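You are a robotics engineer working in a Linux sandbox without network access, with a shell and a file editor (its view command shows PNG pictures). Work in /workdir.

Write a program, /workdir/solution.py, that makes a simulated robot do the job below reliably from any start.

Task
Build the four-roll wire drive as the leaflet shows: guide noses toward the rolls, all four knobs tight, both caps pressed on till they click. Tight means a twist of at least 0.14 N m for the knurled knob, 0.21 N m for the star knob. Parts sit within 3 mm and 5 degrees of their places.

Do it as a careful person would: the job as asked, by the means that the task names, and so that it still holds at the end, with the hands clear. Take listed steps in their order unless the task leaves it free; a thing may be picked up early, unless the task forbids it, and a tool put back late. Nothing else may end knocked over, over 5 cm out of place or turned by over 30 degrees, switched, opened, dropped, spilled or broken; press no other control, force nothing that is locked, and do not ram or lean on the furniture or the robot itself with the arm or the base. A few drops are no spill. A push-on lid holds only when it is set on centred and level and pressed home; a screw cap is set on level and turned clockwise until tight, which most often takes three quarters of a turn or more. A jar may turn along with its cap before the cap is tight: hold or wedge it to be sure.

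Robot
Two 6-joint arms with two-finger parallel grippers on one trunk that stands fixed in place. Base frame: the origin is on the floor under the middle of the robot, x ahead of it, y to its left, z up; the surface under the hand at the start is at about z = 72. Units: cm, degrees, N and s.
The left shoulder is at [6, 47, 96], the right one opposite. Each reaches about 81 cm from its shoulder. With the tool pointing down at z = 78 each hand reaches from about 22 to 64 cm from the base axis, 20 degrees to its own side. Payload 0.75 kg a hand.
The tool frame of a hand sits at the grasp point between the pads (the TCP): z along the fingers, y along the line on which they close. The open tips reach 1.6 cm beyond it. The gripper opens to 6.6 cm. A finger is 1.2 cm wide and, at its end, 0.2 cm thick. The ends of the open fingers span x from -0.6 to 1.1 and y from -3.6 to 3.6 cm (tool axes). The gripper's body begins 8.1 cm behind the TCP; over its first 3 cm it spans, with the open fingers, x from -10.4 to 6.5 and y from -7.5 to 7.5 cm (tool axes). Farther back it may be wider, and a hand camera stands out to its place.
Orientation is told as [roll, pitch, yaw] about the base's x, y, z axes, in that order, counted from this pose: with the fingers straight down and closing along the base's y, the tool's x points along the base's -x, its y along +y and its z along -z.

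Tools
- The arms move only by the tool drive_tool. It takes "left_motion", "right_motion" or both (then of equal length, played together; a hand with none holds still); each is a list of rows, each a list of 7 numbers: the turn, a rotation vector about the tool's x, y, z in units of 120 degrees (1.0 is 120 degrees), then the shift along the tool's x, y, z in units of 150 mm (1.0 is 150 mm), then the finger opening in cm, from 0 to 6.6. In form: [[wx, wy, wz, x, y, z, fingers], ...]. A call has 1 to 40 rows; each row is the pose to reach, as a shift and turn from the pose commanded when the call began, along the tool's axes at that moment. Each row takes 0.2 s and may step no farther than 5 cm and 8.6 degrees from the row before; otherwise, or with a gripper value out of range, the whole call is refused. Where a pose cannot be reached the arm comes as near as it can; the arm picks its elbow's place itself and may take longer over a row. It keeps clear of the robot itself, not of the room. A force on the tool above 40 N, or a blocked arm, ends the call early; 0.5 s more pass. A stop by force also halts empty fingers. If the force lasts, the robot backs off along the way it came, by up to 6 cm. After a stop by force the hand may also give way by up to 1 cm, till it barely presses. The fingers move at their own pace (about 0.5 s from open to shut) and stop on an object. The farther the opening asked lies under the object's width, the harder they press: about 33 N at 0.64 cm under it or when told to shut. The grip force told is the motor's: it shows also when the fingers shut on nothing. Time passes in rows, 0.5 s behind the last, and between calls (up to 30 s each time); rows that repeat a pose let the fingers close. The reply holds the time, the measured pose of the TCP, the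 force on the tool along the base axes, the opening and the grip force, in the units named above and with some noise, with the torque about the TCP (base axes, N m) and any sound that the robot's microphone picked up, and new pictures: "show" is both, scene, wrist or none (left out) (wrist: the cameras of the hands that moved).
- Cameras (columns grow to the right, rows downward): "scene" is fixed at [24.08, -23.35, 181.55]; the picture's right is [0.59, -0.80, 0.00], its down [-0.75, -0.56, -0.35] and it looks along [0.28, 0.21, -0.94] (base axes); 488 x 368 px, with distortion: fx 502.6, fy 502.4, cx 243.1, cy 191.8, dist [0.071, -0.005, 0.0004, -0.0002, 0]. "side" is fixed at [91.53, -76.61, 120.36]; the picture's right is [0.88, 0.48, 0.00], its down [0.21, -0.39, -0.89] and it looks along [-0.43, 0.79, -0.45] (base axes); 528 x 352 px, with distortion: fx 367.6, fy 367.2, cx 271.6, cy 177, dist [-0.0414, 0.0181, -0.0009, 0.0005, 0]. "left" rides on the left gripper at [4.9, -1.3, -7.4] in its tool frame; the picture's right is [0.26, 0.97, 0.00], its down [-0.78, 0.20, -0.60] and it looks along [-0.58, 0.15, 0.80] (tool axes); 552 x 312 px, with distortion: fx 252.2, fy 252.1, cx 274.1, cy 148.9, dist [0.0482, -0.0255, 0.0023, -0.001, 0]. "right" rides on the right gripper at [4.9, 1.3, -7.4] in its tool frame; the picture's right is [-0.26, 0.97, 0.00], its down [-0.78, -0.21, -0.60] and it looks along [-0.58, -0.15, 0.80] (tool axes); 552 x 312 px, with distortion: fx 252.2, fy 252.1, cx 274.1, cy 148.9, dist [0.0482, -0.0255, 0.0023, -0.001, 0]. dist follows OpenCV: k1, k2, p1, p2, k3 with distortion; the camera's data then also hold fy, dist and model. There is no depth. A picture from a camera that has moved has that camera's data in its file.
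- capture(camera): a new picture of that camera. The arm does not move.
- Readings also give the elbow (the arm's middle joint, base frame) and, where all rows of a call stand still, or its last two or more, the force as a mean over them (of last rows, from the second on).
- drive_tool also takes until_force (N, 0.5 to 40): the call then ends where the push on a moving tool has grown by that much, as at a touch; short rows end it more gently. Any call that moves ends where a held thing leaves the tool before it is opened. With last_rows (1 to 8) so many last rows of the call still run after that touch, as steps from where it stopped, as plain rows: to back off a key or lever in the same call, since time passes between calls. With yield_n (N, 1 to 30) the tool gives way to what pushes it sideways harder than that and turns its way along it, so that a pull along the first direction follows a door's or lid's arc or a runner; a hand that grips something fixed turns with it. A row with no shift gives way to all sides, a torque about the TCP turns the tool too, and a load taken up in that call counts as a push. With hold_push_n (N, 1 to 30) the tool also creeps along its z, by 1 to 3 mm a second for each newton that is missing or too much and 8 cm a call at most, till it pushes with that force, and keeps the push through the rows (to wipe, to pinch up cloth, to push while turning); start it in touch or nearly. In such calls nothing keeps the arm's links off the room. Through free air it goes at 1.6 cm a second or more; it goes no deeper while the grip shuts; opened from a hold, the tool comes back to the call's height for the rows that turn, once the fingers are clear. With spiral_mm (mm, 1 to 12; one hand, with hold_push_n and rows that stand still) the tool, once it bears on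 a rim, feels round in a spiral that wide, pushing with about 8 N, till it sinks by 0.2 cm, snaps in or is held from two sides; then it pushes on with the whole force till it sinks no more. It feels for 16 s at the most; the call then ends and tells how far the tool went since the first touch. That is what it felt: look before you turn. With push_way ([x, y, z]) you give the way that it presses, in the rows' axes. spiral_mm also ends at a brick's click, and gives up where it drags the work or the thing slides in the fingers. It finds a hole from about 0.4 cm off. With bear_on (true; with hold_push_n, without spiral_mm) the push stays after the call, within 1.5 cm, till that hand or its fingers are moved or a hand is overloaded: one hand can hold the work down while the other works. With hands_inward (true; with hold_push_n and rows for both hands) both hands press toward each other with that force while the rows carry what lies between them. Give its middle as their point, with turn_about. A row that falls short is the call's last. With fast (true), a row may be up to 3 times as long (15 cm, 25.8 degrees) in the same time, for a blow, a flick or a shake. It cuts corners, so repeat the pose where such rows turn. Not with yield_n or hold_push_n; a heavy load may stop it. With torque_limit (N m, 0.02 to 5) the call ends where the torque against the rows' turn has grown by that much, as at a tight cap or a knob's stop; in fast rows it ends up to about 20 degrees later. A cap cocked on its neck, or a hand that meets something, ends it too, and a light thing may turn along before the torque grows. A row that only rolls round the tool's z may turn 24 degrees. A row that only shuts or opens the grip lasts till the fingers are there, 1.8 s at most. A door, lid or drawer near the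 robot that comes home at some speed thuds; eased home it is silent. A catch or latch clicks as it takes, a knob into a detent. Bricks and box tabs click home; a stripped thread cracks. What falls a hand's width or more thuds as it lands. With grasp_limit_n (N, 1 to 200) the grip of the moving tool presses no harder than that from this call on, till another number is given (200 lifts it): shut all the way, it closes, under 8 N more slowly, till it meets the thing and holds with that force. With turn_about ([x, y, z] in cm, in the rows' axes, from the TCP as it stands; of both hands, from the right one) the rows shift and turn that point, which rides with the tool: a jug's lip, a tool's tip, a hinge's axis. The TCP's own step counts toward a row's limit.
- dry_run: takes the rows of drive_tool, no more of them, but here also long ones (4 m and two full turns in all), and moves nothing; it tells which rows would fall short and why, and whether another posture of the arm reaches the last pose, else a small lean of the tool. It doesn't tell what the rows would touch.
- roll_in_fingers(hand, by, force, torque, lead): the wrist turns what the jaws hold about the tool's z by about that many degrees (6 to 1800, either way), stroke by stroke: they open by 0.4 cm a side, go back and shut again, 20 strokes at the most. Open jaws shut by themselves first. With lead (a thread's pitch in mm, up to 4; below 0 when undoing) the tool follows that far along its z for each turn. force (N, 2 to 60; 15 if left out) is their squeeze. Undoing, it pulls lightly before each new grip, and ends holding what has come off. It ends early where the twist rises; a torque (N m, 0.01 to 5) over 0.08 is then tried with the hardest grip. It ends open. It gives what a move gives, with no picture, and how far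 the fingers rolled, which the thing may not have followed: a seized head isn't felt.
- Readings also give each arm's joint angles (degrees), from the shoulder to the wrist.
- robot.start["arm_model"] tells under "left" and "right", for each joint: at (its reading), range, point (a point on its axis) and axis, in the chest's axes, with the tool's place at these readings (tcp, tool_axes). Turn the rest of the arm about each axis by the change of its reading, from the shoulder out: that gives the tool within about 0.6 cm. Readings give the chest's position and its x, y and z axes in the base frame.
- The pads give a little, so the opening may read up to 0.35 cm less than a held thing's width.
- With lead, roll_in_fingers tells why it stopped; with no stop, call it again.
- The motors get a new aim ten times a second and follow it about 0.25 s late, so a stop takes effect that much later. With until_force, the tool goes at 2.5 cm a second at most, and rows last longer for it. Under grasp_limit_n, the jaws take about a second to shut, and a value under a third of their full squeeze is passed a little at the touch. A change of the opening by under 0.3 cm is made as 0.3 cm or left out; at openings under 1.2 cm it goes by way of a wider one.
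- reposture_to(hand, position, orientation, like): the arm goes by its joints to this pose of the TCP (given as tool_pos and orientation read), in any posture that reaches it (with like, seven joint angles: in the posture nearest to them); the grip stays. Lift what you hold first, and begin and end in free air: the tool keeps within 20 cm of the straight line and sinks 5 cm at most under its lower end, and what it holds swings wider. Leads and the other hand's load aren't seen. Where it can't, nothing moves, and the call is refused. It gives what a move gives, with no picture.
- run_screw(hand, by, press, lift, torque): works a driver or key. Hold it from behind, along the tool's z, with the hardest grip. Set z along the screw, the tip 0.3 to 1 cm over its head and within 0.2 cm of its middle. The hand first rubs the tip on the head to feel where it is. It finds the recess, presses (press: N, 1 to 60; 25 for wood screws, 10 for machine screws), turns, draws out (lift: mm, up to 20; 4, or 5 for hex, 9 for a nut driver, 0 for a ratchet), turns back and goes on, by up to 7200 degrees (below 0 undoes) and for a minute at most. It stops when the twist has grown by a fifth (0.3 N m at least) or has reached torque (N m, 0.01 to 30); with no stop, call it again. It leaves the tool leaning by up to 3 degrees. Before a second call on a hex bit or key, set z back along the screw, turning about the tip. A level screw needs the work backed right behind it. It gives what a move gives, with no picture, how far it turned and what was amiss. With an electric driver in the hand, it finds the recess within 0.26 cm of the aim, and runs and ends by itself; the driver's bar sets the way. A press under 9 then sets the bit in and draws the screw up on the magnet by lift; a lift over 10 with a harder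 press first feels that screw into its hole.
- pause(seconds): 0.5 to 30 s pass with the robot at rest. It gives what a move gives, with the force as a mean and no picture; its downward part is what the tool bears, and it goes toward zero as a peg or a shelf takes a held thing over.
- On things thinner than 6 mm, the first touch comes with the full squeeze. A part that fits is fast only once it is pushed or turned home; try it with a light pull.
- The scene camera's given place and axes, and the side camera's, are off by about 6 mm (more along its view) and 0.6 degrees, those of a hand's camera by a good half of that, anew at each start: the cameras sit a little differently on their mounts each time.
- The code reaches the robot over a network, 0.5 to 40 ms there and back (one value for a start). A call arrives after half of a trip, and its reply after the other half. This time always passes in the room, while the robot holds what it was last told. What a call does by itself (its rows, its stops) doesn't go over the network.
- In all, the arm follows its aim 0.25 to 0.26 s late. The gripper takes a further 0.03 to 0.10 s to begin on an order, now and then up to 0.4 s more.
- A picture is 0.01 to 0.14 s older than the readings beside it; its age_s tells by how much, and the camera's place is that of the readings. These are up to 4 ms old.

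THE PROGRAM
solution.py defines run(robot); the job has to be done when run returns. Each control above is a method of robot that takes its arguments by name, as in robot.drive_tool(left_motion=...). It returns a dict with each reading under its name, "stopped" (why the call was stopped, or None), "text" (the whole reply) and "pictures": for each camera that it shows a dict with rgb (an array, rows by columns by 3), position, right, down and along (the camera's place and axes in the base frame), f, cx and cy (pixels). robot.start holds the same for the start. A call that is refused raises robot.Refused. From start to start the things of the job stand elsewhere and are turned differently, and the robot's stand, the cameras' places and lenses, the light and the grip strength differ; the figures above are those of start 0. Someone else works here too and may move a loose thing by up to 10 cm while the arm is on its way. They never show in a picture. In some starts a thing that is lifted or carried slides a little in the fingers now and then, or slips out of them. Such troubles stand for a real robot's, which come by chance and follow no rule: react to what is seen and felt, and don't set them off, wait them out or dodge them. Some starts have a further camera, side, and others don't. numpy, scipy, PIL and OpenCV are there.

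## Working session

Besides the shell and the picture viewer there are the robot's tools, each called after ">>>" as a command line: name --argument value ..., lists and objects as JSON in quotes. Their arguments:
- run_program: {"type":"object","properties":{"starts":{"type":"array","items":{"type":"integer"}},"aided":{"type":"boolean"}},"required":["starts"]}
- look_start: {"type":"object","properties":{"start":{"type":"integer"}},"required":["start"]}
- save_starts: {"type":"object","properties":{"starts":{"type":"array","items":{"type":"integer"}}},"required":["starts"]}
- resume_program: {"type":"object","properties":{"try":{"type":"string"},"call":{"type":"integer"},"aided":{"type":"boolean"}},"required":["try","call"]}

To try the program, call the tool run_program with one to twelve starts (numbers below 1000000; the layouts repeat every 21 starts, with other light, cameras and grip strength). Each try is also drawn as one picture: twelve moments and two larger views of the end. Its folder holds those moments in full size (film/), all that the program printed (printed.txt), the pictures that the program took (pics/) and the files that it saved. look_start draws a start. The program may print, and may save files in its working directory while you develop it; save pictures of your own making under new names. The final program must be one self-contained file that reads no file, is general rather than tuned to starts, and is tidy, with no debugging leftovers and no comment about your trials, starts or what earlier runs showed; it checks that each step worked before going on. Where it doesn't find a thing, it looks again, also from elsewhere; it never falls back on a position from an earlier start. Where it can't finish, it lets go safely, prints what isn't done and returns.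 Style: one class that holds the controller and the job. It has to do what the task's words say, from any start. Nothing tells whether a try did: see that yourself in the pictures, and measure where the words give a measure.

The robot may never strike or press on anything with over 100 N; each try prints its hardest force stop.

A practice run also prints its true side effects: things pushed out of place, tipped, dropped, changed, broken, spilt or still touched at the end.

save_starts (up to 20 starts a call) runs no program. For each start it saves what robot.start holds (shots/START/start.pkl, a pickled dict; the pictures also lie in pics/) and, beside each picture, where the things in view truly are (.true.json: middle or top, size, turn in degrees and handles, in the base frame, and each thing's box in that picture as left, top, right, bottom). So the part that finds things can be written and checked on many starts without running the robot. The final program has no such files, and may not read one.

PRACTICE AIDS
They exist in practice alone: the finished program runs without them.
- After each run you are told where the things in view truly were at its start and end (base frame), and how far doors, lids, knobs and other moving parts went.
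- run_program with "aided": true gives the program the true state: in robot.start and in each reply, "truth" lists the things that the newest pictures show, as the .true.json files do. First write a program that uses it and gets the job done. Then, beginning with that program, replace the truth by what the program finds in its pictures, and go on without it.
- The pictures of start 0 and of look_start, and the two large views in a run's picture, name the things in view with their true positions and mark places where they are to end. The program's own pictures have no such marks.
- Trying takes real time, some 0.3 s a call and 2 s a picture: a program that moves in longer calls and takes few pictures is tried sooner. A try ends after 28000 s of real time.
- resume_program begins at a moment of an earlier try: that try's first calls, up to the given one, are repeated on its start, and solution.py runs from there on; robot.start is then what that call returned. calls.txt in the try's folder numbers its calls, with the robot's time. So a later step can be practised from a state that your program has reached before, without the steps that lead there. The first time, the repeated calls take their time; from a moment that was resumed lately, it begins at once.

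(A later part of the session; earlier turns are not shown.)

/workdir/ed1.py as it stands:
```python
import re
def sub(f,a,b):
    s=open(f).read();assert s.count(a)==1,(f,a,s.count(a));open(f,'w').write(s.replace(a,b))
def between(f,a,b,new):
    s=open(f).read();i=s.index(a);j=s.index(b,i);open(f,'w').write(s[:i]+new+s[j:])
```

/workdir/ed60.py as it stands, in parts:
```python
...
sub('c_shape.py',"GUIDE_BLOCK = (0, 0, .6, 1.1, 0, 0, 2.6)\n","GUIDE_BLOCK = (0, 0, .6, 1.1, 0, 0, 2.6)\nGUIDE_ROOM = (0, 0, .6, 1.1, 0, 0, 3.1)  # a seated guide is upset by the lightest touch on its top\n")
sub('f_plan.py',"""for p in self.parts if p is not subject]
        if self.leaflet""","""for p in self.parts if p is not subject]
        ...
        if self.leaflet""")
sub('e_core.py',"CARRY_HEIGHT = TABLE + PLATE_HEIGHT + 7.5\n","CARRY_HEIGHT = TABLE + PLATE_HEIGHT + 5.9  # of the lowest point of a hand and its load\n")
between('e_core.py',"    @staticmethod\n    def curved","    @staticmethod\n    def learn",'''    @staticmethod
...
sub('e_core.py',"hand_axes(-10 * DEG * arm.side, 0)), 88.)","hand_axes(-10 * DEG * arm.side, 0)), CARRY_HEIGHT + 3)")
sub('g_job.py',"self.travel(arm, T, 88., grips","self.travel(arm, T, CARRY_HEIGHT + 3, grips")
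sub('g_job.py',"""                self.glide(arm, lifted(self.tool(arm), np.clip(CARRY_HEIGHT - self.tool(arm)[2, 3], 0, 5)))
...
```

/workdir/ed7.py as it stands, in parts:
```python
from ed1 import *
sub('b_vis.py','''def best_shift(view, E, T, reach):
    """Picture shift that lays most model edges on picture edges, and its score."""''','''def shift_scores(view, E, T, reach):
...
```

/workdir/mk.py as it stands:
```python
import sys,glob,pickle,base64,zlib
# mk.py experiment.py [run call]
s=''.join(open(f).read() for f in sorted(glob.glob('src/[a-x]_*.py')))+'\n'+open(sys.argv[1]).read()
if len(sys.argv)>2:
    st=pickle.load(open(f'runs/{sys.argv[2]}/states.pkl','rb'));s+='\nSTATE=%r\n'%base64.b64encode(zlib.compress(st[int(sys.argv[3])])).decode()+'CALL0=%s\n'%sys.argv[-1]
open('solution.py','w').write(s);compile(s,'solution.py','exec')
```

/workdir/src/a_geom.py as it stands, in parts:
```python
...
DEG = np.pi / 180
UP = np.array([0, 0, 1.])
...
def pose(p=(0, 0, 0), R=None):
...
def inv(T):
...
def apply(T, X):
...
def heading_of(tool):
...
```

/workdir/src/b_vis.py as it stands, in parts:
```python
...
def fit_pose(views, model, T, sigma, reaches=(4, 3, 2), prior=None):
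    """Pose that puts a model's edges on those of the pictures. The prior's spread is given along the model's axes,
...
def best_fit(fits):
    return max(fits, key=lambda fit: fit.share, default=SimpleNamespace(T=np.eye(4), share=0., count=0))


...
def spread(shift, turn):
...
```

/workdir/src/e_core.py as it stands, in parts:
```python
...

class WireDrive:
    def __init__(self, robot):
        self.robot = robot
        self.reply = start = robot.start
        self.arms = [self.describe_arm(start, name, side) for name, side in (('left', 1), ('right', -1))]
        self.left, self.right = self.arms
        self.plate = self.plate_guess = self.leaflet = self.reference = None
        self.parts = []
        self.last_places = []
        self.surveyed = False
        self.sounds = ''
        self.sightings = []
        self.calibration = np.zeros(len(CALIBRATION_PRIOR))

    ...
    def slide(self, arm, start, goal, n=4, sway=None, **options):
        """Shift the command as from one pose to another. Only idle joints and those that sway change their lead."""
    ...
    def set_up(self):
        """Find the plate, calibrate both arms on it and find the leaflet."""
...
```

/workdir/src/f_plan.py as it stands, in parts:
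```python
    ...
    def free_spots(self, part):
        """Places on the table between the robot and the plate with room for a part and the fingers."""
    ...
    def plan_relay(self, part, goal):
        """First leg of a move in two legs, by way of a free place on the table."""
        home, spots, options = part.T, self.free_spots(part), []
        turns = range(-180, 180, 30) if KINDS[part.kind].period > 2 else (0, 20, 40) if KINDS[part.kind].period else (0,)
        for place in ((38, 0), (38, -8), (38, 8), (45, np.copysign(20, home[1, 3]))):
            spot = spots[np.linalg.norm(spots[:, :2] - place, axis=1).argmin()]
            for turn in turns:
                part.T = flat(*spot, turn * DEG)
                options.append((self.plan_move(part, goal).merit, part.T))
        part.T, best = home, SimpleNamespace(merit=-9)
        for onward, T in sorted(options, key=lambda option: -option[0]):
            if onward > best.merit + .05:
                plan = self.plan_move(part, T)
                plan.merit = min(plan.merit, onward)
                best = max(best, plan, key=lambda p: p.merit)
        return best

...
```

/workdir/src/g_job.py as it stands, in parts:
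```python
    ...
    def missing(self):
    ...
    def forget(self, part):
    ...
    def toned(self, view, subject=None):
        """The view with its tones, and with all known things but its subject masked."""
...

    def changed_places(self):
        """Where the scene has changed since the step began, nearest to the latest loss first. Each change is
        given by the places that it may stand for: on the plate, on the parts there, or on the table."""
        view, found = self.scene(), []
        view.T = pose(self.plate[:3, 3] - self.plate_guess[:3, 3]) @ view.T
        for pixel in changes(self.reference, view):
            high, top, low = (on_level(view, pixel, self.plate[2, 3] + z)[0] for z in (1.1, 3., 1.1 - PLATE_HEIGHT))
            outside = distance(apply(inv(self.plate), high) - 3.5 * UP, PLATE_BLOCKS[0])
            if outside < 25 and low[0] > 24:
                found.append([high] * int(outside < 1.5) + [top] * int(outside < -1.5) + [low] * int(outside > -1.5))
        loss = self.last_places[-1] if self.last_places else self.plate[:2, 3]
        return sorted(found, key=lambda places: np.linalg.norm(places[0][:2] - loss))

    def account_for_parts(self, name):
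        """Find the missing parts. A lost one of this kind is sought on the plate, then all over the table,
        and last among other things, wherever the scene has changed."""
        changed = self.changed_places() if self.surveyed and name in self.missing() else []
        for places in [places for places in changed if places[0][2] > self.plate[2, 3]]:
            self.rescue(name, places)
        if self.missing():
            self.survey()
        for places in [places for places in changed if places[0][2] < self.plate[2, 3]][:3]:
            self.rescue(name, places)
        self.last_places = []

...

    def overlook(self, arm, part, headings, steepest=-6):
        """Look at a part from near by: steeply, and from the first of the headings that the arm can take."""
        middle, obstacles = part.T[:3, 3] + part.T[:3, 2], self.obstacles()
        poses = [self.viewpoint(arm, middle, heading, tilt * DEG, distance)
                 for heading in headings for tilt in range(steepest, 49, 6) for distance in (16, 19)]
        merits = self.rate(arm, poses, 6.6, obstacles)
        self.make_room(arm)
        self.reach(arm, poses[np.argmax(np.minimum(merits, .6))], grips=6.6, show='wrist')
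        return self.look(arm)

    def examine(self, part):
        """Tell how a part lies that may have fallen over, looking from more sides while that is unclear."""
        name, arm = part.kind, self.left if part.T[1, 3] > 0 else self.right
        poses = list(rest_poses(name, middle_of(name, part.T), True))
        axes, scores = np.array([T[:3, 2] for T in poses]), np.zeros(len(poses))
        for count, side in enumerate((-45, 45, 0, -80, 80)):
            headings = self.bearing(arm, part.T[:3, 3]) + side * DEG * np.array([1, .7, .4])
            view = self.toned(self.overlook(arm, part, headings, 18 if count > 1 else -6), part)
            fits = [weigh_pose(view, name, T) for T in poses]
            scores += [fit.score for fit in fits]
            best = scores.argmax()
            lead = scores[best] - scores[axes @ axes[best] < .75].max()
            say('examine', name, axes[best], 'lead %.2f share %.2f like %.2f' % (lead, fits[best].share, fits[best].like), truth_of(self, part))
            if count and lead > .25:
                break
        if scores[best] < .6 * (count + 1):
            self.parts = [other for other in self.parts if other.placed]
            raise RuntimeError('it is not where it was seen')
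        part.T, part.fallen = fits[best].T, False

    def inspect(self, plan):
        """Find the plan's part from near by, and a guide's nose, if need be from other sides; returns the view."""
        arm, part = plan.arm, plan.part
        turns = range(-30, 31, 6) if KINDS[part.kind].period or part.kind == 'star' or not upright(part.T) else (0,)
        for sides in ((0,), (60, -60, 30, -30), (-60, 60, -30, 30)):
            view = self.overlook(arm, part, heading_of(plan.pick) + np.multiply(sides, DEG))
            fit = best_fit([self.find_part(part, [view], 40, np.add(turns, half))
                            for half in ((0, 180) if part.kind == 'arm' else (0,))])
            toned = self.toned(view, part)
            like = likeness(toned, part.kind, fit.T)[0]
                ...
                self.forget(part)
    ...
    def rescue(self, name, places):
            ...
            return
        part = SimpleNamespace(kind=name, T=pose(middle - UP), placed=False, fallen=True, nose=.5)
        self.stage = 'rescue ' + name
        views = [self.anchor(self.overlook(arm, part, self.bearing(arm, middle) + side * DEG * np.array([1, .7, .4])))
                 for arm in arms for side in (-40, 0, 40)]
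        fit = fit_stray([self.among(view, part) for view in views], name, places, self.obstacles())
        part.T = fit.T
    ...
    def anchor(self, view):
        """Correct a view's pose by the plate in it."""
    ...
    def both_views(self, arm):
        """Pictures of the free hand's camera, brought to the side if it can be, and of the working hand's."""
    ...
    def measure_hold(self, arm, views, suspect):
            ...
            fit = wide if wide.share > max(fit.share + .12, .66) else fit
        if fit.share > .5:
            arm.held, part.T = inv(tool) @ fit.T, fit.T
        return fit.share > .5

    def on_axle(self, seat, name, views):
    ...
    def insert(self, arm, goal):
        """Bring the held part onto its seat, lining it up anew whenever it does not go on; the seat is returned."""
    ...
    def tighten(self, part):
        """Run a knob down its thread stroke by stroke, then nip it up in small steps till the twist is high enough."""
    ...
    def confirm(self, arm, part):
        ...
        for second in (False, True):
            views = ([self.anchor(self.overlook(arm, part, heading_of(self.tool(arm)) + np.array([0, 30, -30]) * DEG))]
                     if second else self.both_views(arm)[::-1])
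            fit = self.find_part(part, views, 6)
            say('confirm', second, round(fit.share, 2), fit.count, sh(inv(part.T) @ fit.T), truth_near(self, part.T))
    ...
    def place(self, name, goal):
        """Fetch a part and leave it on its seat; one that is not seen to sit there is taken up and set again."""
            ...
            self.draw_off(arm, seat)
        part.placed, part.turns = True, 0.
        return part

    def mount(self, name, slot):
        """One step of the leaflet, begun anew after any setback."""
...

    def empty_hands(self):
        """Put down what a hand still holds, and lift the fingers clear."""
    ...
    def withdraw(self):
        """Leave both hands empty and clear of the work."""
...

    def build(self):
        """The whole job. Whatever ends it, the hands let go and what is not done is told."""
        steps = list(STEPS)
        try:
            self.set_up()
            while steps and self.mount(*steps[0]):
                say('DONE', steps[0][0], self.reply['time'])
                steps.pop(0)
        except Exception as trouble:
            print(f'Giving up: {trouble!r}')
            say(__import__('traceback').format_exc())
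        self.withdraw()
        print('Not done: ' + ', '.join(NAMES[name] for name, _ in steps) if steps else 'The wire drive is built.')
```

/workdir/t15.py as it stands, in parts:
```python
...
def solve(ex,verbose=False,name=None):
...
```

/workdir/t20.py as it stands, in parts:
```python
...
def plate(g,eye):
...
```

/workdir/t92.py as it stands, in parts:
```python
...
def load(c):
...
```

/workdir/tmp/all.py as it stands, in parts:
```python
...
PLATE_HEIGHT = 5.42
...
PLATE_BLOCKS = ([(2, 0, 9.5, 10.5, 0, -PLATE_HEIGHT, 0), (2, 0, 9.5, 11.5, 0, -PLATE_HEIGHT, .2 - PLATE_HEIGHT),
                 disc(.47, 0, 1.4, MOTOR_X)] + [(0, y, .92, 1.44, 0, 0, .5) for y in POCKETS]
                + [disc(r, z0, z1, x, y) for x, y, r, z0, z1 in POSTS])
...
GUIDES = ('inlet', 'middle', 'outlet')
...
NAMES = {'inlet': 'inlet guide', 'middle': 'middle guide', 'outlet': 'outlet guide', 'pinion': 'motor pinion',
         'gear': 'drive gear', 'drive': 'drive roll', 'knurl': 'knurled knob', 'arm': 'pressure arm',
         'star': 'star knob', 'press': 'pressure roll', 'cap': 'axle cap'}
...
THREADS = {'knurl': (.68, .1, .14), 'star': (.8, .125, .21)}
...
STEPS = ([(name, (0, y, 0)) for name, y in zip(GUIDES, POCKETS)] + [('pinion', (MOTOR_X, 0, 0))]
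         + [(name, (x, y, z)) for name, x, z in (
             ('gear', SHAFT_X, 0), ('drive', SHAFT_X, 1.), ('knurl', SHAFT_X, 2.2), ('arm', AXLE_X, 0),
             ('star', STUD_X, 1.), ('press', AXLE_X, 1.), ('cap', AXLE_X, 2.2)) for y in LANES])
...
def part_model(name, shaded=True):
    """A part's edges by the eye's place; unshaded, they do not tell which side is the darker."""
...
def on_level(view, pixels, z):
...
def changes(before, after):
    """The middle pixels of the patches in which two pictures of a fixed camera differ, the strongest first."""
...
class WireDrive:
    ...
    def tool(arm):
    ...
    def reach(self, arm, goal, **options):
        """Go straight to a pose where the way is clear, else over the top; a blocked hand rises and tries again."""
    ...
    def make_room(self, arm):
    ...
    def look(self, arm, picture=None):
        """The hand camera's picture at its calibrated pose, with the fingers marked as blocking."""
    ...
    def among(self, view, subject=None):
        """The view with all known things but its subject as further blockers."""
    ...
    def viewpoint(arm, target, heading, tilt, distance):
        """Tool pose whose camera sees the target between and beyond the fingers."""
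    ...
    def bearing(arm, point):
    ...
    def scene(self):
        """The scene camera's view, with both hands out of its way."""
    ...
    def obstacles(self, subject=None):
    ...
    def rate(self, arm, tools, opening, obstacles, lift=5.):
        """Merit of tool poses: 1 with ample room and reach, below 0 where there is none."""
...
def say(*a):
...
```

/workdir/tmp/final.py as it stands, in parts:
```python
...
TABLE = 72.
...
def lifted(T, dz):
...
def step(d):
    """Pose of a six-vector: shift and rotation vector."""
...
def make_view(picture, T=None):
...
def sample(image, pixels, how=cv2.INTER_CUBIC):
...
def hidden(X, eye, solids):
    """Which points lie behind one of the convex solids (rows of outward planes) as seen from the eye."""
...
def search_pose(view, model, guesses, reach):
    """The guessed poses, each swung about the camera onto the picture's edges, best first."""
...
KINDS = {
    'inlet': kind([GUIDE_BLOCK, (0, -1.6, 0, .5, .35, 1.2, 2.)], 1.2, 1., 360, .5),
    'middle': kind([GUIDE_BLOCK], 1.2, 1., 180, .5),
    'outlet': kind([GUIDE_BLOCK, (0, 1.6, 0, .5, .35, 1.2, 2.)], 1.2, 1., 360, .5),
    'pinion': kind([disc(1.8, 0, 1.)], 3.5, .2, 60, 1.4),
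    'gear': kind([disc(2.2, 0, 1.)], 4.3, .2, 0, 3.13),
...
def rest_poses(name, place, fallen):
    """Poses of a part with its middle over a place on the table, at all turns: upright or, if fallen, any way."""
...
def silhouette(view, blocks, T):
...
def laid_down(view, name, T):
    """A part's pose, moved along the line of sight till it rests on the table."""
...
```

```bash
cd /workdir; cat > ed61.py <<'EOF'
from ed1 import *
G='g_job.py'
sub(G,"""        if fit.share > .5:
            arm.held, part.T = inv(tool) @ fit.T, fit.T
        return fit.share > .5
""","""        seen = fit.share > .5 or fit.overall > .65  # a dark part stands out poorly from the fingers in the far view
        if seen:
            arm.held, part.T = inv(tool) @ fit.T, fit.T
        return seen
""")
sub('b_vis.py',"default=SimpleNamespace(T=np.eye(4), share=0., count=0))","default=SimpleNamespace(T=np.eye(4), share=0., count=0))")
between(G,"    def overlook(","    def examine(",'''    def overlook(self, arm, T, headings, steepest=-6):
        """Look at a part's pose from near by: steeply, and from the first of the headings that the arm can take."""
        poses = [self.viewpoint(arm, apply(T, UP), heading, tilt * DEG, distance)
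                 for heading in headings for tilt in range(steepest, 49, 6) for distance in (16, 19)]
        merits = self.rate(arm, poses, 6.6, self.obstacles())
        self.make_room(arm)
        self.reach(arm, poses[np.argmax(np.minimum(merits, .6))], grips=6.6, show='wrist')
        return self.look(arm)

    def look_askance(self, arm, T, side, steepest=-6):
        """Look at a part's pose from up to so many degrees beside the arm's own way to it."""
        return self.overlook(arm, T, self.bearing(arm, T[:3, 3]) + side * DEG * np.array([1, .7, .4]), steepest)

    def nearer_arm(self, T):
        return self.left if T[1, 3] > 0 else self.right

''')
sub(G,"name, arm = part.kind, self.left if part.T[1, 3] > 0 else self.right","name, arm = part.kind, self.nearer_arm(part.T)")
sub(G,"""            headings = self.bearing(arm, part.T[:3, 3]) + side * DEG * np.array([1, .7, .4])
            view = self.toned(self.overlook(arm, part, headings, 18 if count > 1 else -6), part)
""","""            view = self.toned(self.look_askance(arm, part.T, side, 18 if count > 1 else -6), part)
""")
sub(G,"view = self.overlook(arm, part, heading_of(plan.pick)","view = self.overlook(arm, part.T, heading_of(plan.pick)")
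sub(G,"""        views = [self.anchor(self.overlook(arm, part, self.bearing(arm, middle) + side * DEG * np.array([1, .7, .4])))
                 for arm in arms for side in (-40, 0, 40)]
""","""        views = [self.anchor(self.look_askance(arm, part.T, side)) for arm in arms for side in (-40, 0, 40)]
""")
sub(G,"""            views = ([self.anchor(self.overlook(arm, part, heading_of(self.tool(arm)) + np.array([0, 30, -30]) * DEG))]
                     if second else self.both_views(arm)[::-1])
""","""            headings = heading_of(self.tool(arm)) + np.array([0, 30, -30]) * DEG
            views = [self.anchor(self.overlook(arm, part.T, headings))] if second else self.both_views(arm)[::-1]
""")
between(G,"    def changed_places(","    def account_for_parts(",'''    def off_plate(self, point):
        """How far a point lies outside the plate's outline."""
        return distance(apply(inv(self.plate), (*point[:2], self.plate[2, 3] - PLATE_HEIGHT / 2)), PLATE_BLOCKS[0])

    def likely_places(self):
        """Where a part was lost over the plate and where the scene has changed, nearest to the latest loss first.
        Each change is given by the places that it may stand for: on the plate, on the parts there, or on the table."""
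        view, level = self.scene(), self.plate[2, 3]
        view.T = pose(self.plate[:3, 3] - self.plate_guess[:3, 3]) @ view.T
        found = [[np.r_[place, level + 1.1]] for place in self.last_places if self.off_plate(place) < 0]
        for pixel in changes(self.reference, view):
            high, top, low = (on_level(view, pixel, level + z)[0] for z in (1.1, 3., 1.1 - PLATE_HEIGHT))
            outside = self.off_plate(high)
            if outside < 25 and low[0] > 24:
                found.append([high] * int(outside < 1.5) + [top] * int(outside < -1.5) + [low] * int(outside > -1.5))
        loss = self.last_places[-1] if self.last_places else self.plate[:2, 3]
        return sorted(found, key=lambda places: np.linalg.norm(places[0][:2] - loss))

''')
sub(G,"""        changed = self.changed_places() if self.surveyed and name in self.missing() else []
        for places in [places for places in changed if places[0][2] > self.plate[2, 3]]:""","""        likely = self.likely_places() if self.surveyed and name in self.missing() else []
        for places in [places for places in likely if places[0][2] > self.plate[2, 3]]:""")
sub(G,"for places in [places for places in changed if places[0][2] < self.plate[2, 3]][:3]:","for places in [places for places in likely if places[0][2] < self.plate[2, 3]][:3]:")
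between(G,"    def mount(","    def empty_hands(",'''    def upset_guide(self):
        """A guide that is no longer seen on its seat, if there is one. They stand loose, so a touch can upset them."""
        doubtful, shares = [p for p in self.parts if p.placed and p.kind in GUIDES], {name: [.7] for name in GUIDES}
        self.stage = 'guides'
        for side in (0, -45, 45, -80, 80, 20):
            if doubtful:
                middle = pose(np.mean([part.T[:3, 3] for part in doubtful], 0))
                view = self.anchor(self.look_askance(self.nearer_arm(middle), middle, side))
            for part in doubtful:
                fit = fit_pose([self.among(view, part)], part_model(part.kind, False), part.T, spread(.06, 1), (3, 2))
                shares[part.kind] += [fit.share] * (fit.count >= 20)
                say('guide', side, part.kind, '%.2f' % fit.share, fit.count)
            doubtful = [part for part in doubtful if max(shares[part.kind]) < .72]
        return next((part for part in doubtful if np.mean(shares[part.kind]) < .6), None)

    def mount(self, name, slot):
        """One step of the leaflet, begun anew after any setback. It returns the steps that it has undone."""
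        part, done, patience = None, False, 12
        if not self.last_places:
            self.reference = self.scene()
        while patience > 0:
            try:
                self.empty_hands()
                part = part or self.place(name, self.plate @ pose(slot))
                if name in THREADS and not done:
                    self.stage = 'tighten ' + name
                    self.tighten(part)
                done, guide = True, self.upset_guide()
                if guide is None:
                    return []
                print(f'{NAMES[guide.kind]}: it has been upset')
                self.forget(guide)
                return [STEPS[GUIDES.index(guide.kind)]]
            except (RuntimeError, LookupError, ValueError, self.robot.Refused) as setback:
                print(f'{NAMES[name]}: {setback}')
                say('SETBACK', name, setback)
                self.stage = 'recover ' + name
                patience -= 4 if isinstance(setback, LookupError) else 1
        raise RuntimeError(f'the {NAMES[name]} could not be mounted')

''')
EOF
(cd src; PYTHONPATH=.. python ../ed61.py); grep -n "def apply" -A4 src/a_geom.py
```

```text
47:def apply(T, X):
48-    return np.asarray(X, float) @ T[:3, :3].T + T[:3, 3]
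49-
50-
51-def lifted(T, dz):
```

```bash
cd /workdir; cat > ed62.py <<'EOF'
from ed1 import *
G='g_job.py'
between(G,"    def mount(","    def empty_hands(",'''    def mount(self):
        """The next step of the leaflet, begun anew after any setback. A guide that it upsets is to be set again."""
        (name, slot), part, patience = self.steps[0], None, 12
        if not self.last_places:
            self.reference = self.scene()
        while patience > 0:
            try:
                self.empty_hands()
                part = part or self.place(name, self.plate @ pose(slot))
                if name in THREADS:
                    self.stage = 'tighten ' + name
                    self.tighten(part)
                guide = self.upset_guide()
                say('DONE', name, self.reply['time'])
                self.steps.pop(0)
                if guide:
                    print(f'{NAMES[guide.kind]}: it is no longer on its seat')
                    say('UPSET', guide.kind)
                    self.forget(guide)
                    self.steps.insert(0, STEPS[GUIDES.index(guide.kind)])
                return True
            except (RuntimeError, LookupError, ValueError, self.robot.Refused) as setback:
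                print(f'{NAMES[name]}: {setback}')
                say('SETBACK', name, setback)
                self.stage = 'recover ' + name
                patience -= 4 if isinstance(setback, LookupError) else 1
        return False

''')
s=open(G).read();i=s.index("    def build(")
open(G,'w').write(s[:i]+'''    def build(self):
        """The whole job. Whatever ends it, the hands let go and what is not done is told."""
        try:
            self.set_up()
            for _ in range(len(STEPS) + 6):
                if not (self.steps and self.mount()):
                    break
        except Exception as trouble:
            print(f'Giving up: {trouble!r}')
            say(__import__('traceback').format_exc())
        self.withdraw()
        left = ', '.join(NAMES[name] for name, _ in self.steps)
        print(f'Not done: {left}' if left else 'The wire drive is built.')
''')
sub('e_core.py',"        self.parts = []\n","        self.steps = list(STEPS)\n        self.parts = []\n")
sub('b_vis.py',"default=SimpleNamespace(T=np.eye(4), share=0., count=0))","default=SimpleNamespace(T=np.eye(4), share=0., count=0))")
EOF
(cd src; PYTHONPATH=.. python ../ed62.py); python mk.py full.py; python lint.py; python strip.py tmp/final.py; python lint.py tmp/final.py; awk 'length>120{print FILENAME": "FNR": "$0}' tmp/final.py; grep -n -E "DONE|SETBACK" runs/033_start70/say.txt | head -12; grep -n -E "DONE|SETBACK" runs/033_start66/say.txt | head -20; python - <<'EOF'
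import pickle
for r,a,b in(('033_start70',255,290),('033_start66',405,430)):
    print(r,[k for k in sorted(pickle.load(open(f'runs/{r}/states.pkl','rb'))) if a<k<b])
EOF
grep -n "capture" runs/033_start70/calls.txt | sed -n 8,30p | cut -c1-100; sed -n 1,58p src/b_vis.py
```

```text
undefined TAP in say
unused ['__init__', 'truepose', 'run']
2090 lines; long: [676, 714, 752, 807, 811, 1372, 1483, 1741, 1820]
unused ['__init__', 'run']
tmp/final.py: 676: FAMILIES = (('inlet', 'press'), ('gear', 'star'), ('outlet', 'pinion', 'knurl', 'cap'), ('middle',), ('drive',), ('arm',))
tmp/final.py: 714:         table = (cv2.GaussianBlur(small * w, (0, 0), sigma) + .01 * table) / (cv2.GaussianBlur(w, (0, 0), sigma)[..., None] + .01)
tmp/final.py: 752:     covered = hidden(X.reshape(-1, 3), eye, view.blockers).reshape(3, -1) | (sample(body, pixels, cv2.INTER_NEAREST) > 0)
tmp/final.py: 807:             full = silhouette(view, KINDS[name].blocks, guesses[0]).sum() * (way @ view.T[:3, 2]) ** 3 / np.linalg.norm(way)
tmp/final.py: 811:                       for T in search_pose(view, part_model(name), guesses, 14 if name == 'arm' else 7)[:3 + 5 * fallen]]
tmp/final.py: 1372:         turns = range(-180, 180, 30) if KINDS[part.kind].period > 2 else (0, 20, 40) if KINDS[part.kind].period else (0,)
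tmp/final.py: 1483:                 self.parts.append(SimpleNamespace(kind=name, T=T, placed=False, fallen=fallen, support=support[i], nose=.5))
tmp/final.py: 1741:             starts = [prior @ step(errors @ (x, 0, z, 0, pivot, 0)) for x in shifts for z in shifts for pivot in (-4, 0, 4)]
tmp/final.py: 1820:         sway = np.linalg.solve(levers, track.T).T + swing * np.sin(2 * np.pi * rows / (8, 10)) / np.linalg.norm(levers, axis=0)
41:[43 128s] DONE inlet 127.5
78:[83 230s] DONE middle 229.5
111:[116 318s] DONE outlet 318.5
136:[142 376s] DONE pinion 376.3
166:[172 459s] DONE gear 459.4
208:[216 551s] DONE gear 551.0
233:[242 621s] DONE drive 620.6
244:[253 651s] SETBACK drive it slipped out of the fingers
272:[283 741s] DONE drive 741.4
326:[364 1092s] DONE knurl 1091.9
387:[452 1382s] DONE knurl 1381.7
416:[478 1427s] DONE arm 1427.4
43:[45 140s] DONE inlet 139.5
64:[66 189s] DONE middle 188.8
96:[100 282s] DONE outlet 282.1
120:[124 347s] DONE pinion 346.6
145:[149 394s] DONE gear 394.4
172:[176 467s] DONE gear 467.2
194:[198 512s] DONE drive 512.1
218:[223 568s] DONE drive 567.5
273:[305 850s] DONE knurl 849.7
338:[396 1208s] DONE knurl 1207.8
365:[426 1291s] SETBACK arm it did not go onto its place
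401:[459 1356s] DONE arm 1355.5
425:[486 1439s] SETBACK arm it did not go onto its place
458:[523 1545s] SETBACK arm it did not go onto its place
489:[558 1655s] SETBACK arm it did not go onto its place
519:[592 1763s] SETBACK arm it did not go onto its place
551:[628 1869s] SETBACK arm it did not go onto its place
600:[680 1990s] DONE arm 1989.7
764:[884 2520s] DONE star 2519.9
890:[1076 3100s] DONE star 3100.1
033_start70 [256, 257, 258, 259, 260, 261, 262, 267, 268, 269, 281, 282, 283, 285, 286, 287, 288]
033_start66 [415, 416, 417, 424, 425, 426]
82:82 229.5 s capture
83:83 229.6 s capture
86:86 240.8 s capture
107:107 308.7 s capture
115:115 318.5 s capture
116:116 318.6 s capture
119:119 329.6 s capture
130:130 363.9 s capture
141:141 376.4 s capture
142:142 376.4 s capture
145:145 388.5 s capture
154:154 416.3 s capture
171:171 459.4 s capture
172:172 459.5 s capture
175:175 470.9 s capture
199:199 531.5 s capture
215:215 551.0 s capture
216:216 551.1 s capture
219:219 561.9 s capture
228:228 590.7 s capture
241:241 620.6 s capture
242:242 620.7 s capture
245:245 631.7 s capture


# ---------------------------------------------------------------- pictures and edge fitting
# An edge model is an array of rows: a point, the edge's direction, and the way to its darker side.

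def make_view(picture, T=None):
    if T is None:
        u, _, v = np.linalg.svd(np.transpose([picture['right'], picture['down'], picture['along']]))
        T = pose(picture['position'], u @ v)
    rgb = np.asarray(picture['rgb'], np.float32)
    return SimpleNamespace(
        T=T, rgb=rgb, light=cv2.GaussianBlur((rgb / 255) ** 2.2, (0, 0), .6), size=np.array(rgb.shape[1::-1]),
        focal=np.array([picture['f'], picture.get('fy', picture['f'])]),
        centre=np.array([picture['cx'], picture['cy']]),
        dist=np.array(picture.get('dist', [0] * 5), float), blockers=[], free=np.ones(rgb.shape[:2], bool))


def project(view, X):
    Y = (np.asarray(X, float) - view.T[:3, 3]) @ view.T[:3, :3]
    z = np.maximum(Y[..., 2], .05)
    x, y, k = Y[..., 0] / z, Y[..., 1] / z, view.dist
    r = np.minimum(x * x + y * y, 2.2)
    d = 1 + r * (k[0] + r * (k[1] + r * k[4]))
    return np.stack([x * d + 2 * k[2] * x * y + k[3] * (r + 2 * x * x),
                     y * d + 2 * k[3] * x * y + k[2] * (r + 2 * y * y)], -1) * view.focal + view.centre


def rays(view, pixels):
    K = np.array([[view.focal[0], 0, view.centre[0]], [0, view.focal[1], view.centre[1]], [0, 0, 1]])
    n = cv2.undistortPoints(np.array(pixels, float).reshape(-1, 1, 2), K, view.dist).reshape(-1, 2)
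    d = np.c_[n, np.ones(len(n))] @ view.T[:3, :3].T
    return d / np.linalg.norm(d, axis=1)[:, None]


def sample(image, pixels, how=cv2.INTER_CUBIC):
    m = pixels.astype(np.float32)
    return cv2.remap(image, m[..., 0], m[..., 1], how, borderMode=cv2.BORDER_REPLICATE)


def in_frame(view, X, margin=3):
    u = project(view, X)
    ahead = (X - view.T[:3, 3]) @ view.T[:3, 2] > 1
    return ahead & (u > margin).all(-1) & (u < view.size - 1 - margin).all(-1)


def hidden(X, eye, solids):
    """Which points lie behind one of the convex solids (rows of outward planes) as seen from the eye."""
    out = np.zeros(len(X), bool)
    for S in solids:
        a, b = (eye - X) @ S[:, :3].T, -S[:, 3] - X @ S[:, :3].T
        t = b / np.where(np.abs(a) < 1e-9, 1e-9, a)
        out |= np.maximum(np.where(a < 0, t, -1).max(1), 0) < np.minimum(np.where(a >= 0, t, 2).min(1), 1)
    return out


def circle(r, n=16, x=0., y=0., start=0.):
    a = start + np.arange(n) * 2 * np.pi / n
    return np.c_[x + r * np.cos(a), y + r * np.sin(a)]
```

```bash
cd /workdir; sed -n 1,108p src/d_spot.py; sed -n 132,153p src/d_spot.py; grep -n "make_view(" src/*.py
```

```text
# ---------------------------------------------------------------- colours and silhouettes
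# A tone is a colour relative to the table around it: redness, blueness and brightness, as logarithms.

TONES = {'inlet': (-.04, .1, .35), 'middle': (-.59, -.28, -.5), 'outlet': (.17, -.62, -.75),
         'pinion': (.23, -.74, -.55), 'gear': (-.04, .14, -.75), 'drive': (1., -.01, -.48), 'knurl': (.11, -1.02, -.15),
         'arm': (-.6, .6, -.35), 'star': (-.01, .07, -.8), 'press': (-.05, .11, .25), 'cap': (.44, -.38, -.2)}
TONE_SPREAD = np.array([.12, .22, .3])
FAMILIES = (('inlet', 'press'), ('gear', 'star'), ('outlet', 'pinion', 'knurl', 'cap'), ('middle',), ('drive',), ('arm',))


def paint(view, hulls):
    """Mask of the pixels that convex bodies cover; each is given by its corner points."""
    mask = np.zeros(view.rgb.shape[:2], np.uint8)
    for hull in hulls:
        if ((hull - view.T[:3, 3]) @ view.T[:3, 2]).min() > .3:
            cv2.fillConvexPoly(mask, cv2.convexHull((project(view, hull) * 8).astype(np.int32)), 1, shift=3)
    return mask > 0


def silhouette(view, blocks, T):
    return paint(view, [apply(T, corners(block)) for block in blocks])


def grown(mask, pixels):
    return cv2.dilate(np.uint8(mask), cv2.getStructuringElement(cv2.MORPH_ELLIPSE, (2 * pixels + 1,) * 2)) > 0


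def on_level(view, pixels, z):
    way, eye = rays(view, pixels), view.T[:3, 3]
    return eye + way * ((z - eye[2]) / np.minimum(way[:, 2], -.01))[:, None]


def read_tones(view):
    """Give a view the tone of each pixel, the open pixels over the table, and those that are not table."""
    image = np.log(cv2.GaussianBlur(view.rgb, (0, 0), .8) + 6)
    tone = np.dstack([image[..., 0] - image[..., 1], image[..., 2] - image[..., 1], image.mean(2)])
    small, size = tone[::4, ::4], tuple(map(int, view.size))
    X = on_level(view, np.stack(np.meshgrid(*[np.arange(0, n, 4) for n in size]), -1), TABLE)
    x, y = X[:, :2].T.reshape(2, *small.shape[:2])
    covered = hidden(X, view.T[:3, 3], view.blockers).reshape(x.shape) | (x < 20) | (x > 84) | (np.abs(y) > 62)
    view.open = view.free & ~grown(cv2.resize(np.float32(covered), size) > .5, 3)
    bare = view.open[::4, ::4] & (x > 26) & (x < 72) & (np.abs(y) < 50)
    table = np.median(small[bare] if bare.any() else small.reshape(-1, 3), 0)
    for sigma, slack in ((12, (.06, .1, .5)), (5, (.03, .05, .15))):
        w = np.float32(bare & (np.abs(small - table) < slack).all(2))[..., None]
        table = (cv2.GaussianBlur(small * w, (0, 0), sigma) + .01 * table) / (cv2.GaussianBlur(w, (0, 0), sigma)[..., None] + .01)
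    view.tone = tone - cv2.resize(np.float32(table), size)
    red, blue, bright = view.tone.transpose(2, 0, 1)
    view.thing = view.open & ((blue > .055) | (blue < -.3) | (np.abs(red) > .2) | ((bright < -.55) & (blue > -.02)))


def patches(view):
    """Patches of one family of colours: the family, the middle pixel and the area in square centimetres."""
    misfit = [np.min([np.linalg.norm((view.tone - TONES[name]) / TONE_SPREAD, axis=2) for name in family], 0)
              for family in FAMILIES]
    nearest = np.argmin(misfit, 0)
    for i, family in enumerate(FAMILIES):
        mask = cv2.morphologyEx(np.uint8(view.thing & (nearest == i)), cv2.MORPH_OPEN, np.ones((4, 4), np.uint8))
        _, _, stats, middles = cv2.connectedComponentsWithStats(mask)
        for pixels, middle in zip(stats[1:, 4], middles[1:]):
            way = on_level(view, middle, TABLE + 1)[0] - view.T[:3, 3]
            yield family, middle, pixels * (way @ view.T[:3, 2]) ** 3 / np.linalg.norm(way) / view.focal.prod()


def likeness(view, name, T):
    """How well a part at a pose explains the picture (0 to 1), and the share of it that is in open view."""
    body = silhouette(view, KINDS[name].blocks, T)
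    seen, ring = body & view.open, grown(body, 5) & ~grown(body, 1) & view.open
    if seen.sum() < 20 or not ring.any():
        return 0., 0.
    misfit = np.linalg.norm((view.tone[seen] - TONES[name]) / TONE_SPREAD, axis=1)
    colour = np.exp(-np.percentile(misfit, 25) ** 2 / 8)
    whole = in_frame(view, hull_of(name, T)).mean()
    return colour * view.thing[seen].mean() ** 2 * (1 - view.thing[ring].mean()) ** 2, whole * seen.sum() / body.sum()


def nose_sign(view, T, end):
    """From -1 to 1: whether a ridge stands out from the table where a guide's nose at this end would be."""
    eye = view.T[:3, 3]
    across = np.cross((0, 1, 0), apply(inv(T), eye) - (0, 0, 1.6))
    X = apply(T, np.array([[(0, end * y, 1.6) + side * across / np.linalg.norm(across)
                            for y in np.linspace(1.5, 2.25, 6)] for side in (-.58, 0, .58)]))
    pixels, body = project(view, X), np.uint8(grown(silhouette(view, [GUIDE_BLOCK], T), 1))
    covered = hidden(X.reshape(-1, 3), eye, view.blockers).reshape(3, -1) | (sample(body, pixels, cv2.INTER_NEAREST) > 0)
    clear = (in_frame(view, X) & ~covered).all(0)
    left, middle, right = np.log(sample(cv2.GaussianBlur(view.rgb, (0, 0), .8), pixels).clip(0) + 8)
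    ridge = np.sqrt(((middle - left) * (middle - right)).sum(1).clip(0))[clear]
    return np.clip((np.median(ridge) - .42) / .2, -1, 1) * min(len(ridge), 3) / 3 if len(ridge) else 0.


def hole_sign(view, name, T):
    """From -1 to 1: whether the hole that a guide or cap at this pose would show is there."""
    holes = ([(np.array((0, end * 1.1, 1.6)), (0, end, 0), .3) for end in (-1, 1) if end != NOSE[name]]
             if name in GUIDES else [(np.zeros(3), -UP, .65)] * (name == 'cap'))
    way, grey = apply(inv(T), view.T[:3, 3]), np.log(cv2.GaussianBlur(view.rgb.mean(2), (0, 0), .6) + 8)
    for place, normal, radius in holes:
        facing = (way - place) @ normal / np.linalg.norm(way - place)
        ring = radius * circle(1, 12) @ [(1, 0, 0), np.cross(normal, (1, 0, 0))]
        X = apply(T, place + np.multiply.outer((0, .3, 1), ring))
        if facing > .2 and in_frame(view, X).all() and not hidden(X[2], view.T[:3, 3], view.blockers).any():
            shades = sample(grey, project(view, X))
            depth = np.percentile(shades[2], 25) - shades[:2].min()
            return np.clip((depth - .12) / .12, -1, 1) * min((facing - .2) / .3, 1)
    return 0.



def spot_parts(view, kinds, fallen):
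    """The parts of these kinds, fallen or only upright, on the table in a view with tones: score, kind and pose."""
    found = []
    for family, middle, area in patches(view):
        options = []
        for name in (name for name in family if name in kinds):
            place = on_level(view, middle, TABLE + middle_of(name, np.eye(4))[2])[0]
            guesses, way = list(rest_poses(name, place, fallen)), place - view.T[:3, 3]
            full = silhouette(view, KINDS[name].blocks, guesses[0]).sum() * (way @ view.T[:3, 2]) ** 3 / np.linalg.norm(way)
            if not .25 < area * view.focal.prod() / (full + 1) < 1.7 + fallen:
                continue
            starts = [laid_down(view, name, T)
                      for T in search_pose(view, part_model(name), guesses, 14 if name == 'arm' else 7)[:3 + 5 * fallen]]
            for T in starts + [turned(name, T, np.pi) for T in starts if KINDS[name].period > 4]:
                fit = fit_resting([view], name, T, .05, (4, 2))
                like, seen = likeness(view, name, fit.T)
                options.append((like * seen * fit.share, name, grounded(name, fit.T)))
        if options:
            found.append(max(options, key=lambda option: option[0]))
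    return found

src/b_vis.py:6:def make_view(picture, T=None):
src/e_core.py:38:        tool, view = read_pose(start, name), make_view(start['pictures'][name])
src/e_core.py:225:        view = make_view(picture)
src/e_core.py:323:        return make_view(self.robot.capture(camera='scene')['pictures']['scene'])
```

```bash
cd /workdir; cat > ed63.py <<'EOF'
from ed1 import *
D,G='d_spot.py','g_job.py'
sub(D,"""('outlet', 'pinion', 'knurl', 'cap'), ('middle',), ('drive',), ('arm',))""","""('outlet', 'pinion', 'knurl', 'cap'),
            ('middle',), ('drive',), ('arm',))""")
sub(D,"""        table = (cv2.GaussianBlur(small * w, (0, 0), sigma) + .01 * table) / (cv2.GaussianBlur(w, (0, 0), sigma)[..., None] + .01)
""","""        total, weight = (cv2.GaussianBlur(image, (0, 0), sigma) for image in (small * w, w))
        table = (total + .01 * table) / (weight[..., None] + .01)
""")
sub(D,"""    covered = hidden(X.reshape(-1, 3), eye, view.blockers).reshape(3, -1) | (sample(body, pixels, cv2.INTER_NEAREST) > 0)
""","""    covered = hidden(X.reshape(-1, 3), eye, view.blockers).reshape(3, -1)
    covered |= sample(body, pixels, cv2.INTER_NEAREST) > 0
""")
sub(D,"""            guesses, way = list(rest_poses(name, place, fallen)), place - view.T[:3, 3]
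            full = silhouette(view, KINDS[name].blocks, guesses[0]).sum() * (way @ view.T[:3, 2]) ** 3 / np.linalg.norm(way)
            if not .25 < area * view.focal.prod() / (full + 1) < 1.7 + fallen:
                continue
            starts = [laid_down(view, name, T)
                      for T in search_pose(view, part_model(name), guesses, 14 if name == 'arm' else 7)[:3 + 5 * fallen]]
""","""            guesses = list(rest_poses(name, place, fallen))
            full = silhouette(view, KINDS[name].blocks, guesses[0]).sum() * pixel_area(view, place)
            if not .25 * full < area < (1.7 + fallen) * full:
                continue
            ranked = search_pose(view, part_model(name), guesses, 14 if name == 'arm' else 7)
            starts = [laid_down(view, name, T) for T in ranked[:3 + 5 * fallen]]
""")
sub(D,"""            way = on_level(view, middle, TABLE + 1)[0] - view.T[:3, 3]
            yield family, middle, pixels * (way @ view.T[:3, 2]) ** 3 / np.linalg.norm(way) / view.focal.prod()
""","""            yield family, middle, pixels * pixel_area(view, on_level(view, middle, TABLE + 1)[0])
""")
sub(D,"def read_tones(view):",'''def pixel_area(view, point):
    """The square centimetres that a pixel covers at a point."""
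    way = point - view.T[:3, 3]
    return (way @ view.T[:3, 2]) ** 3 / np.linalg.norm(way) / view.focal.prod()


def read_tones(view):''')
sub(D,"    return 0.\n\n\n\ndef spot_parts","    return 0.\n\n\ndef spot_parts") if "    return 0.\n\n\n\ndef spot_parts" in open(D).read() else None
sub('f_plan.py',"""        home, spots, options = part.T, self.free_spots(part), []
        turns = range(-180, 180, 30) if KINDS[part.kind].period > 2 else (0, 20, 40) if KINDS[part.kind].period else (0,)
""","""        home, spots, options, period = part.T, self.free_spots(part), [], KINDS[part.kind].period
        turns = range(-180, 180, 30) if period > 2 else (0, 20, 40) if period else (0,)
""")
sub(G,"""                self.parts.append(SimpleNamespace(kind=name, T=T, placed=False, fallen=fallen, support=support[i], nose=.5))
""","""                self.parts.append(loose_part(name, T, fallen, support[i]))
""")
sub(G,"part = SimpleNamespace(kind=name, T=pose(middle - UP), placed=False, fallen=True, nose=.5)","part = loose_part(name, pose(middle - UP), True)")
sub('e_core.py',"""

class WireDrive:""",'''

def loose_part(name, T, fallen, support=1.):
    """fallen: whether it may lie otherwise than upright; support, nose: the evidence for it and for its way round."""
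    return SimpleNamespace(kind=name, T=T, fallen=fallen, support=support, nose=.5, placed=False, turns=0.)


class WireDrive:''')
sub(G,"        part.placed, part.turns = True, 0.\n","        part.placed = True\n")
sub(G,"""            starts = [prior @ step(errors @ (x, 0, z, 0, pivot, 0)) for x in shifts for z in shifts for pivot in (-4, 0, 4)]
""","""            starts = [prior @ step(errors @ (x, 0, z, 0, pivot, 0))
                      for x in shifts for z in shifts for pivot in (-4, 0, 4)]
""")
sub(G,"""        sway = np.linalg.solve(levers, track.T).T + swing * np.sin(2 * np.pi * rows / (8, 10)) / np.linalg.norm(levers, axis=0)
        self.slide(arm, tool, lifted(tool, -drop), len(rows), sway)
""","""        stir = swing * np.sin(2 * np.pi * rows / (8, 10)) / np.linalg.norm(levers, axis=0)
        self.slide(arm, tool, lifted(tool, -drop), len(rows), np.linalg.solve(levers, track.T).T + stir)
""")
sub('b_vis.py',"""def make_view(picture, T=None):
    if T is None:
        u, _, v = np.linalg.svd(np.transpose([picture['right'], picture['down'], picture['along']]))
        T = pose(picture['position'], u @ v)
    rgb = np.asarray(picture['rgb'], np.float32)
""","""def make_view(picture):
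    u, _, v = np.linalg.svd(np.transpose([picture['right'], picture['down'], picture['along']]))
    T, rgb = pose(picture['position'], u @ v), np.asarray(picture['rgb'], np.float32)
""")
EOF
(cd src; PYTHONPATH=.. python ../ed63.py); python strip.py tmp/final.py; python lint.py tmp/final.py; grep -n -B3 "^def spot_parts" src/d_spot.py
cat > exp36.py <<'EOF'
def experiment(R,W):
    # the drive roll has just been let go; the middle guide leans
    W.steps=list(STEPS[7:])
    for p in W.parts:
        p.turns=0.
        if p.kind=='drive' and p.T[2,3]>77: p.placed=True
    W.reference=W.scene();W.steps.pop(0)
    g=W.upset_guide();say('RESULT',g and g.kind)
    if g:
        W.forget(g);W.steps.insert(0,STEPS[1]);say('RESULT',W.mount(),W.steps[0])
    W.withdraw()
EOF
python mk.py exp36.py 033_start70 283; python lint.py
```

```text
2102 lines; long: []
unused ['__init__', 'run']
138-    return fit
139-
140-
141:def spot_parts(view, kinds, fallen):
undefined TAP in say
unused ['__init__', 'truepose', 'run', 'STATE', 'CALL0']
```

>>> resume_program --try "033_start70" --call 283 --aided true

```text
start 70: the program ran to its end; ended at 962 s after 64 calls; force stops 0; side effects: none; picture: runs/034_start70/film.png
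truly, at the start (base frame, cm): motor pinion middle [48.0, 14.2, 72.5], turned -55.0 degrees; inlet wire guide middle [41.6, 24.5, 73.3], turned -65.0 degrees; middle wire guide middle [62.6, 31.1, 73.3], turned -67.0 degrees; outlet wire guide middle [68.8, 31.4, 73.3], turned -116.0 degrees; drive gear middle [55.2, 9.7, 72.5], turned -91.0 degrees; drive roll middle [41.1, 17.4, 72.6], turned -102.0 degrees; pressure arm middle [39.0, -7.8, 73.5], turned -88.0 degrees; pressure roll middle [37.2, -26.2, 72.6], turned -102.0 degrees; drive gear middle [62.6, 14.4, 72.5], turned -89.0 degrees; drive roll middle [55.8, 22.5, 72.6], turned -91.0 degrees; pressure arm middle [56.2, -19.5, 73.5], turned -98.0 degrees; pressure roll middle [50.6, -29.7, 72.6], turned -69.0 degrees; knurled knob middle [64.2, 22.1, 72.7], turned -81.0 degrees; star knob middle [63.0, -24.7, 73.0], turned -81.0 degrees; axle cap middle [57.6, -28.5, 72.7], turned -83.0 degrees; knurled knob middle [54.1, 34.6, 72.7], turned -81.0 degrees
truly, at the end (base frame, cm): motor pinion middle [50.2, -4.5, 78.0], turned 29.0 degrees; inlet wire guide middle [54.0, 2.9, 78.8], turned -90.0 degrees; middle wire guide middle [54.0, -4.5, 78.8], turned -90.0 degrees; outlet wire guide middle [54.0, -11.8, 78.8], turned -90.0 degrees; drive gear middle [52.0, -8.1, 78.0], turned -53.0 degrees; drive roll middle [52.0, -8.1, 79.1], turned 123.0 degrees; pressure arm middle [39.0, -7.8, 73.5], turned -88.0 degrees; pressure roll middle [37.2, -26.2, 72.6], turned -102.0 degrees; drive gear middle [52.0, -0.9, 78.0], turned -176.0 degrees; drive roll middle [51.9, -0.9, 79.1], turned 135.0 degrees; pressure arm middle [56.2, -19.5, 73.5], turned -98.0 degrees; pressure roll middle [50.6, -29.7, 72.6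], turned -69.0 degrees; knurled knob middle [64.2, 22.1, 72.7], turned -81.0 degrees; star knob middle [63.0, -24.7, 73.0], turned -81.0 degrees; axle cap middle [57.6, -28.5, 72.7], turned -83.0 degrees; knurled knob middle [54.1, 34.6, 72.7], turned -81.0 degrees
== mark 347 end t 962.2
```

```bash
cd /workdir; cut -c1-150 runs/034_start70/say.txt | grep -v -E " plate | h [0-9-]|hover"; cat > exp37.py <<'EOF'
def experiment(R,W):
    W.steps=list(STEPS[10:])
    for p in W.parts: p.turns=0.
    for _ in range(2): say('RESULT',W.mount())
    W.withdraw()
EOF
python - <<'EOF'
import pickle
print([k for k in sorted(pickle.load(open(f'runs/033_start66/states.pkl','rb'))) if 390<k<420])
EOF
sed -n 395,403p runs/033_start66/calls.txt | cut -c1-80
```

```text
[287 758s] guide 0 inlet 0.80 47
[287 758s] guide 0 middle 0.55 42
[287 758s] guide 0 outlet 0.81 57
[288 762s] guide -45 middle 0.43 35
[289 767s] guide 45 middle 0.31 33
[290 773s] guide -80 middle 0.39 42
[291 780s] guide 80 middle 0.36 34
[292 783s] guide 20 middle 0.35 41
[292 783s] RESULT middle
[303 819s] stray middle 0.82 [53.73 -3.91 78.86] [0.20 0.04 0.98] [([54.2, -4.4, 78.9], 13)]
[303 819s] rescue merit 0.04
[308 851s] down miss [0.15 0.32 0.24]
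[309 852s] width 1.1 32.7 [-0.16  0.42  0.13]
[309 852s] seat merit 0.97
[316 869s] release 3.7300000000000004 [ 0.02  0.04 -0.04]
[318 877s] examine middle [0.00 0.00 1.00] lead 0.13 share 0.86 like 0.72 [([31.0, -20.4, 73.3], 0)]
[319 885s] examine middle [0.00 0.00 1.00] lead 0.12 share 0.88 like 0.71 [([31.0, -20.4, 73.3], 0)]
[320 891s] examine middle [0.00 0.00 1.00] lead 0.12 share 0.98 like 0.65 [([31.0, -20.4, 73.3], 0)]
[321 899s] examine middle [0.00 0.00 1.00] lead 0.61 share 0.93 like 0.53 [([31.0, -20.4, 73.3], 0)]
[323 912s] first 0.95 40 0.74 [-0.04 -0.21  0.09  0.00  0.00  0.32]
[323 912s] plan middle right   0.99 0.99
[324 915s] second 0.92 88 [-0.00  0.07 -0.17  0.00  0.00 -0.03]
[326 919s] down miss [-0.21  0.08 -0.05]
[327 920s] width 1.09 32.6 [-0.09  0.16 -0.06]
[327 920s] seat merit 0.98
[330 931s] hold 0.7 83 [ 0.00  0.05 -0.01  1.18 -0.66  0.13] [ 1.35 -0.02  2.38]
[337 942s] seated 0 [ 0.06  0.04  0.02  0.39 -0.27  0.10] [('motor p', [50.2, -4.5, 78.0], 29.0, 0), ('middle ', [54.0, -4.5, 78.8], -90.0, 1), ('driv
[339 944s] release 3.7300000000000004 [0.01 0.00 0.01]
[342 946s] confirm False 0.78 79 [0.09 0.00 0.00 0.00 0.00 0.74] [('motor p', [50.2, -4.5, 78.0], 29.0, 0), ('middle ', [54.0, -4.5, 78.8], -90.0, 0),
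[344 955s] guide 0 inlet 0.77 42
[344 955s] guide 0 outlet 0.79 55
[344 955s] guide 0 middle 0.84 42
[344 955s] DONE middle 955.1
[344 955s] RESULT True ('knurl', (-2.0, 3.6, 2.2))
[397, 398, 399, 400, 415, 416, 417]
395 1206.3 s drive_tool
396 1207.8 s drive_tool
397 1213.5 s drive_tool
398 1213.5 s capture
399 1223.0 s drive_tool
400 1225.1 s drive_tool
401 1226.8 s drive_tool
402 1228.5 s drive_tool
403 1230.3 s drive_tool
```

```bash
cd /workdir; python mk.py exp37.py 033_start66 397; python lint.py
```

```text
undefined TAP in say
unused ['__init__', 'truepose', 'run', 'STATE', 'CALL0']
```

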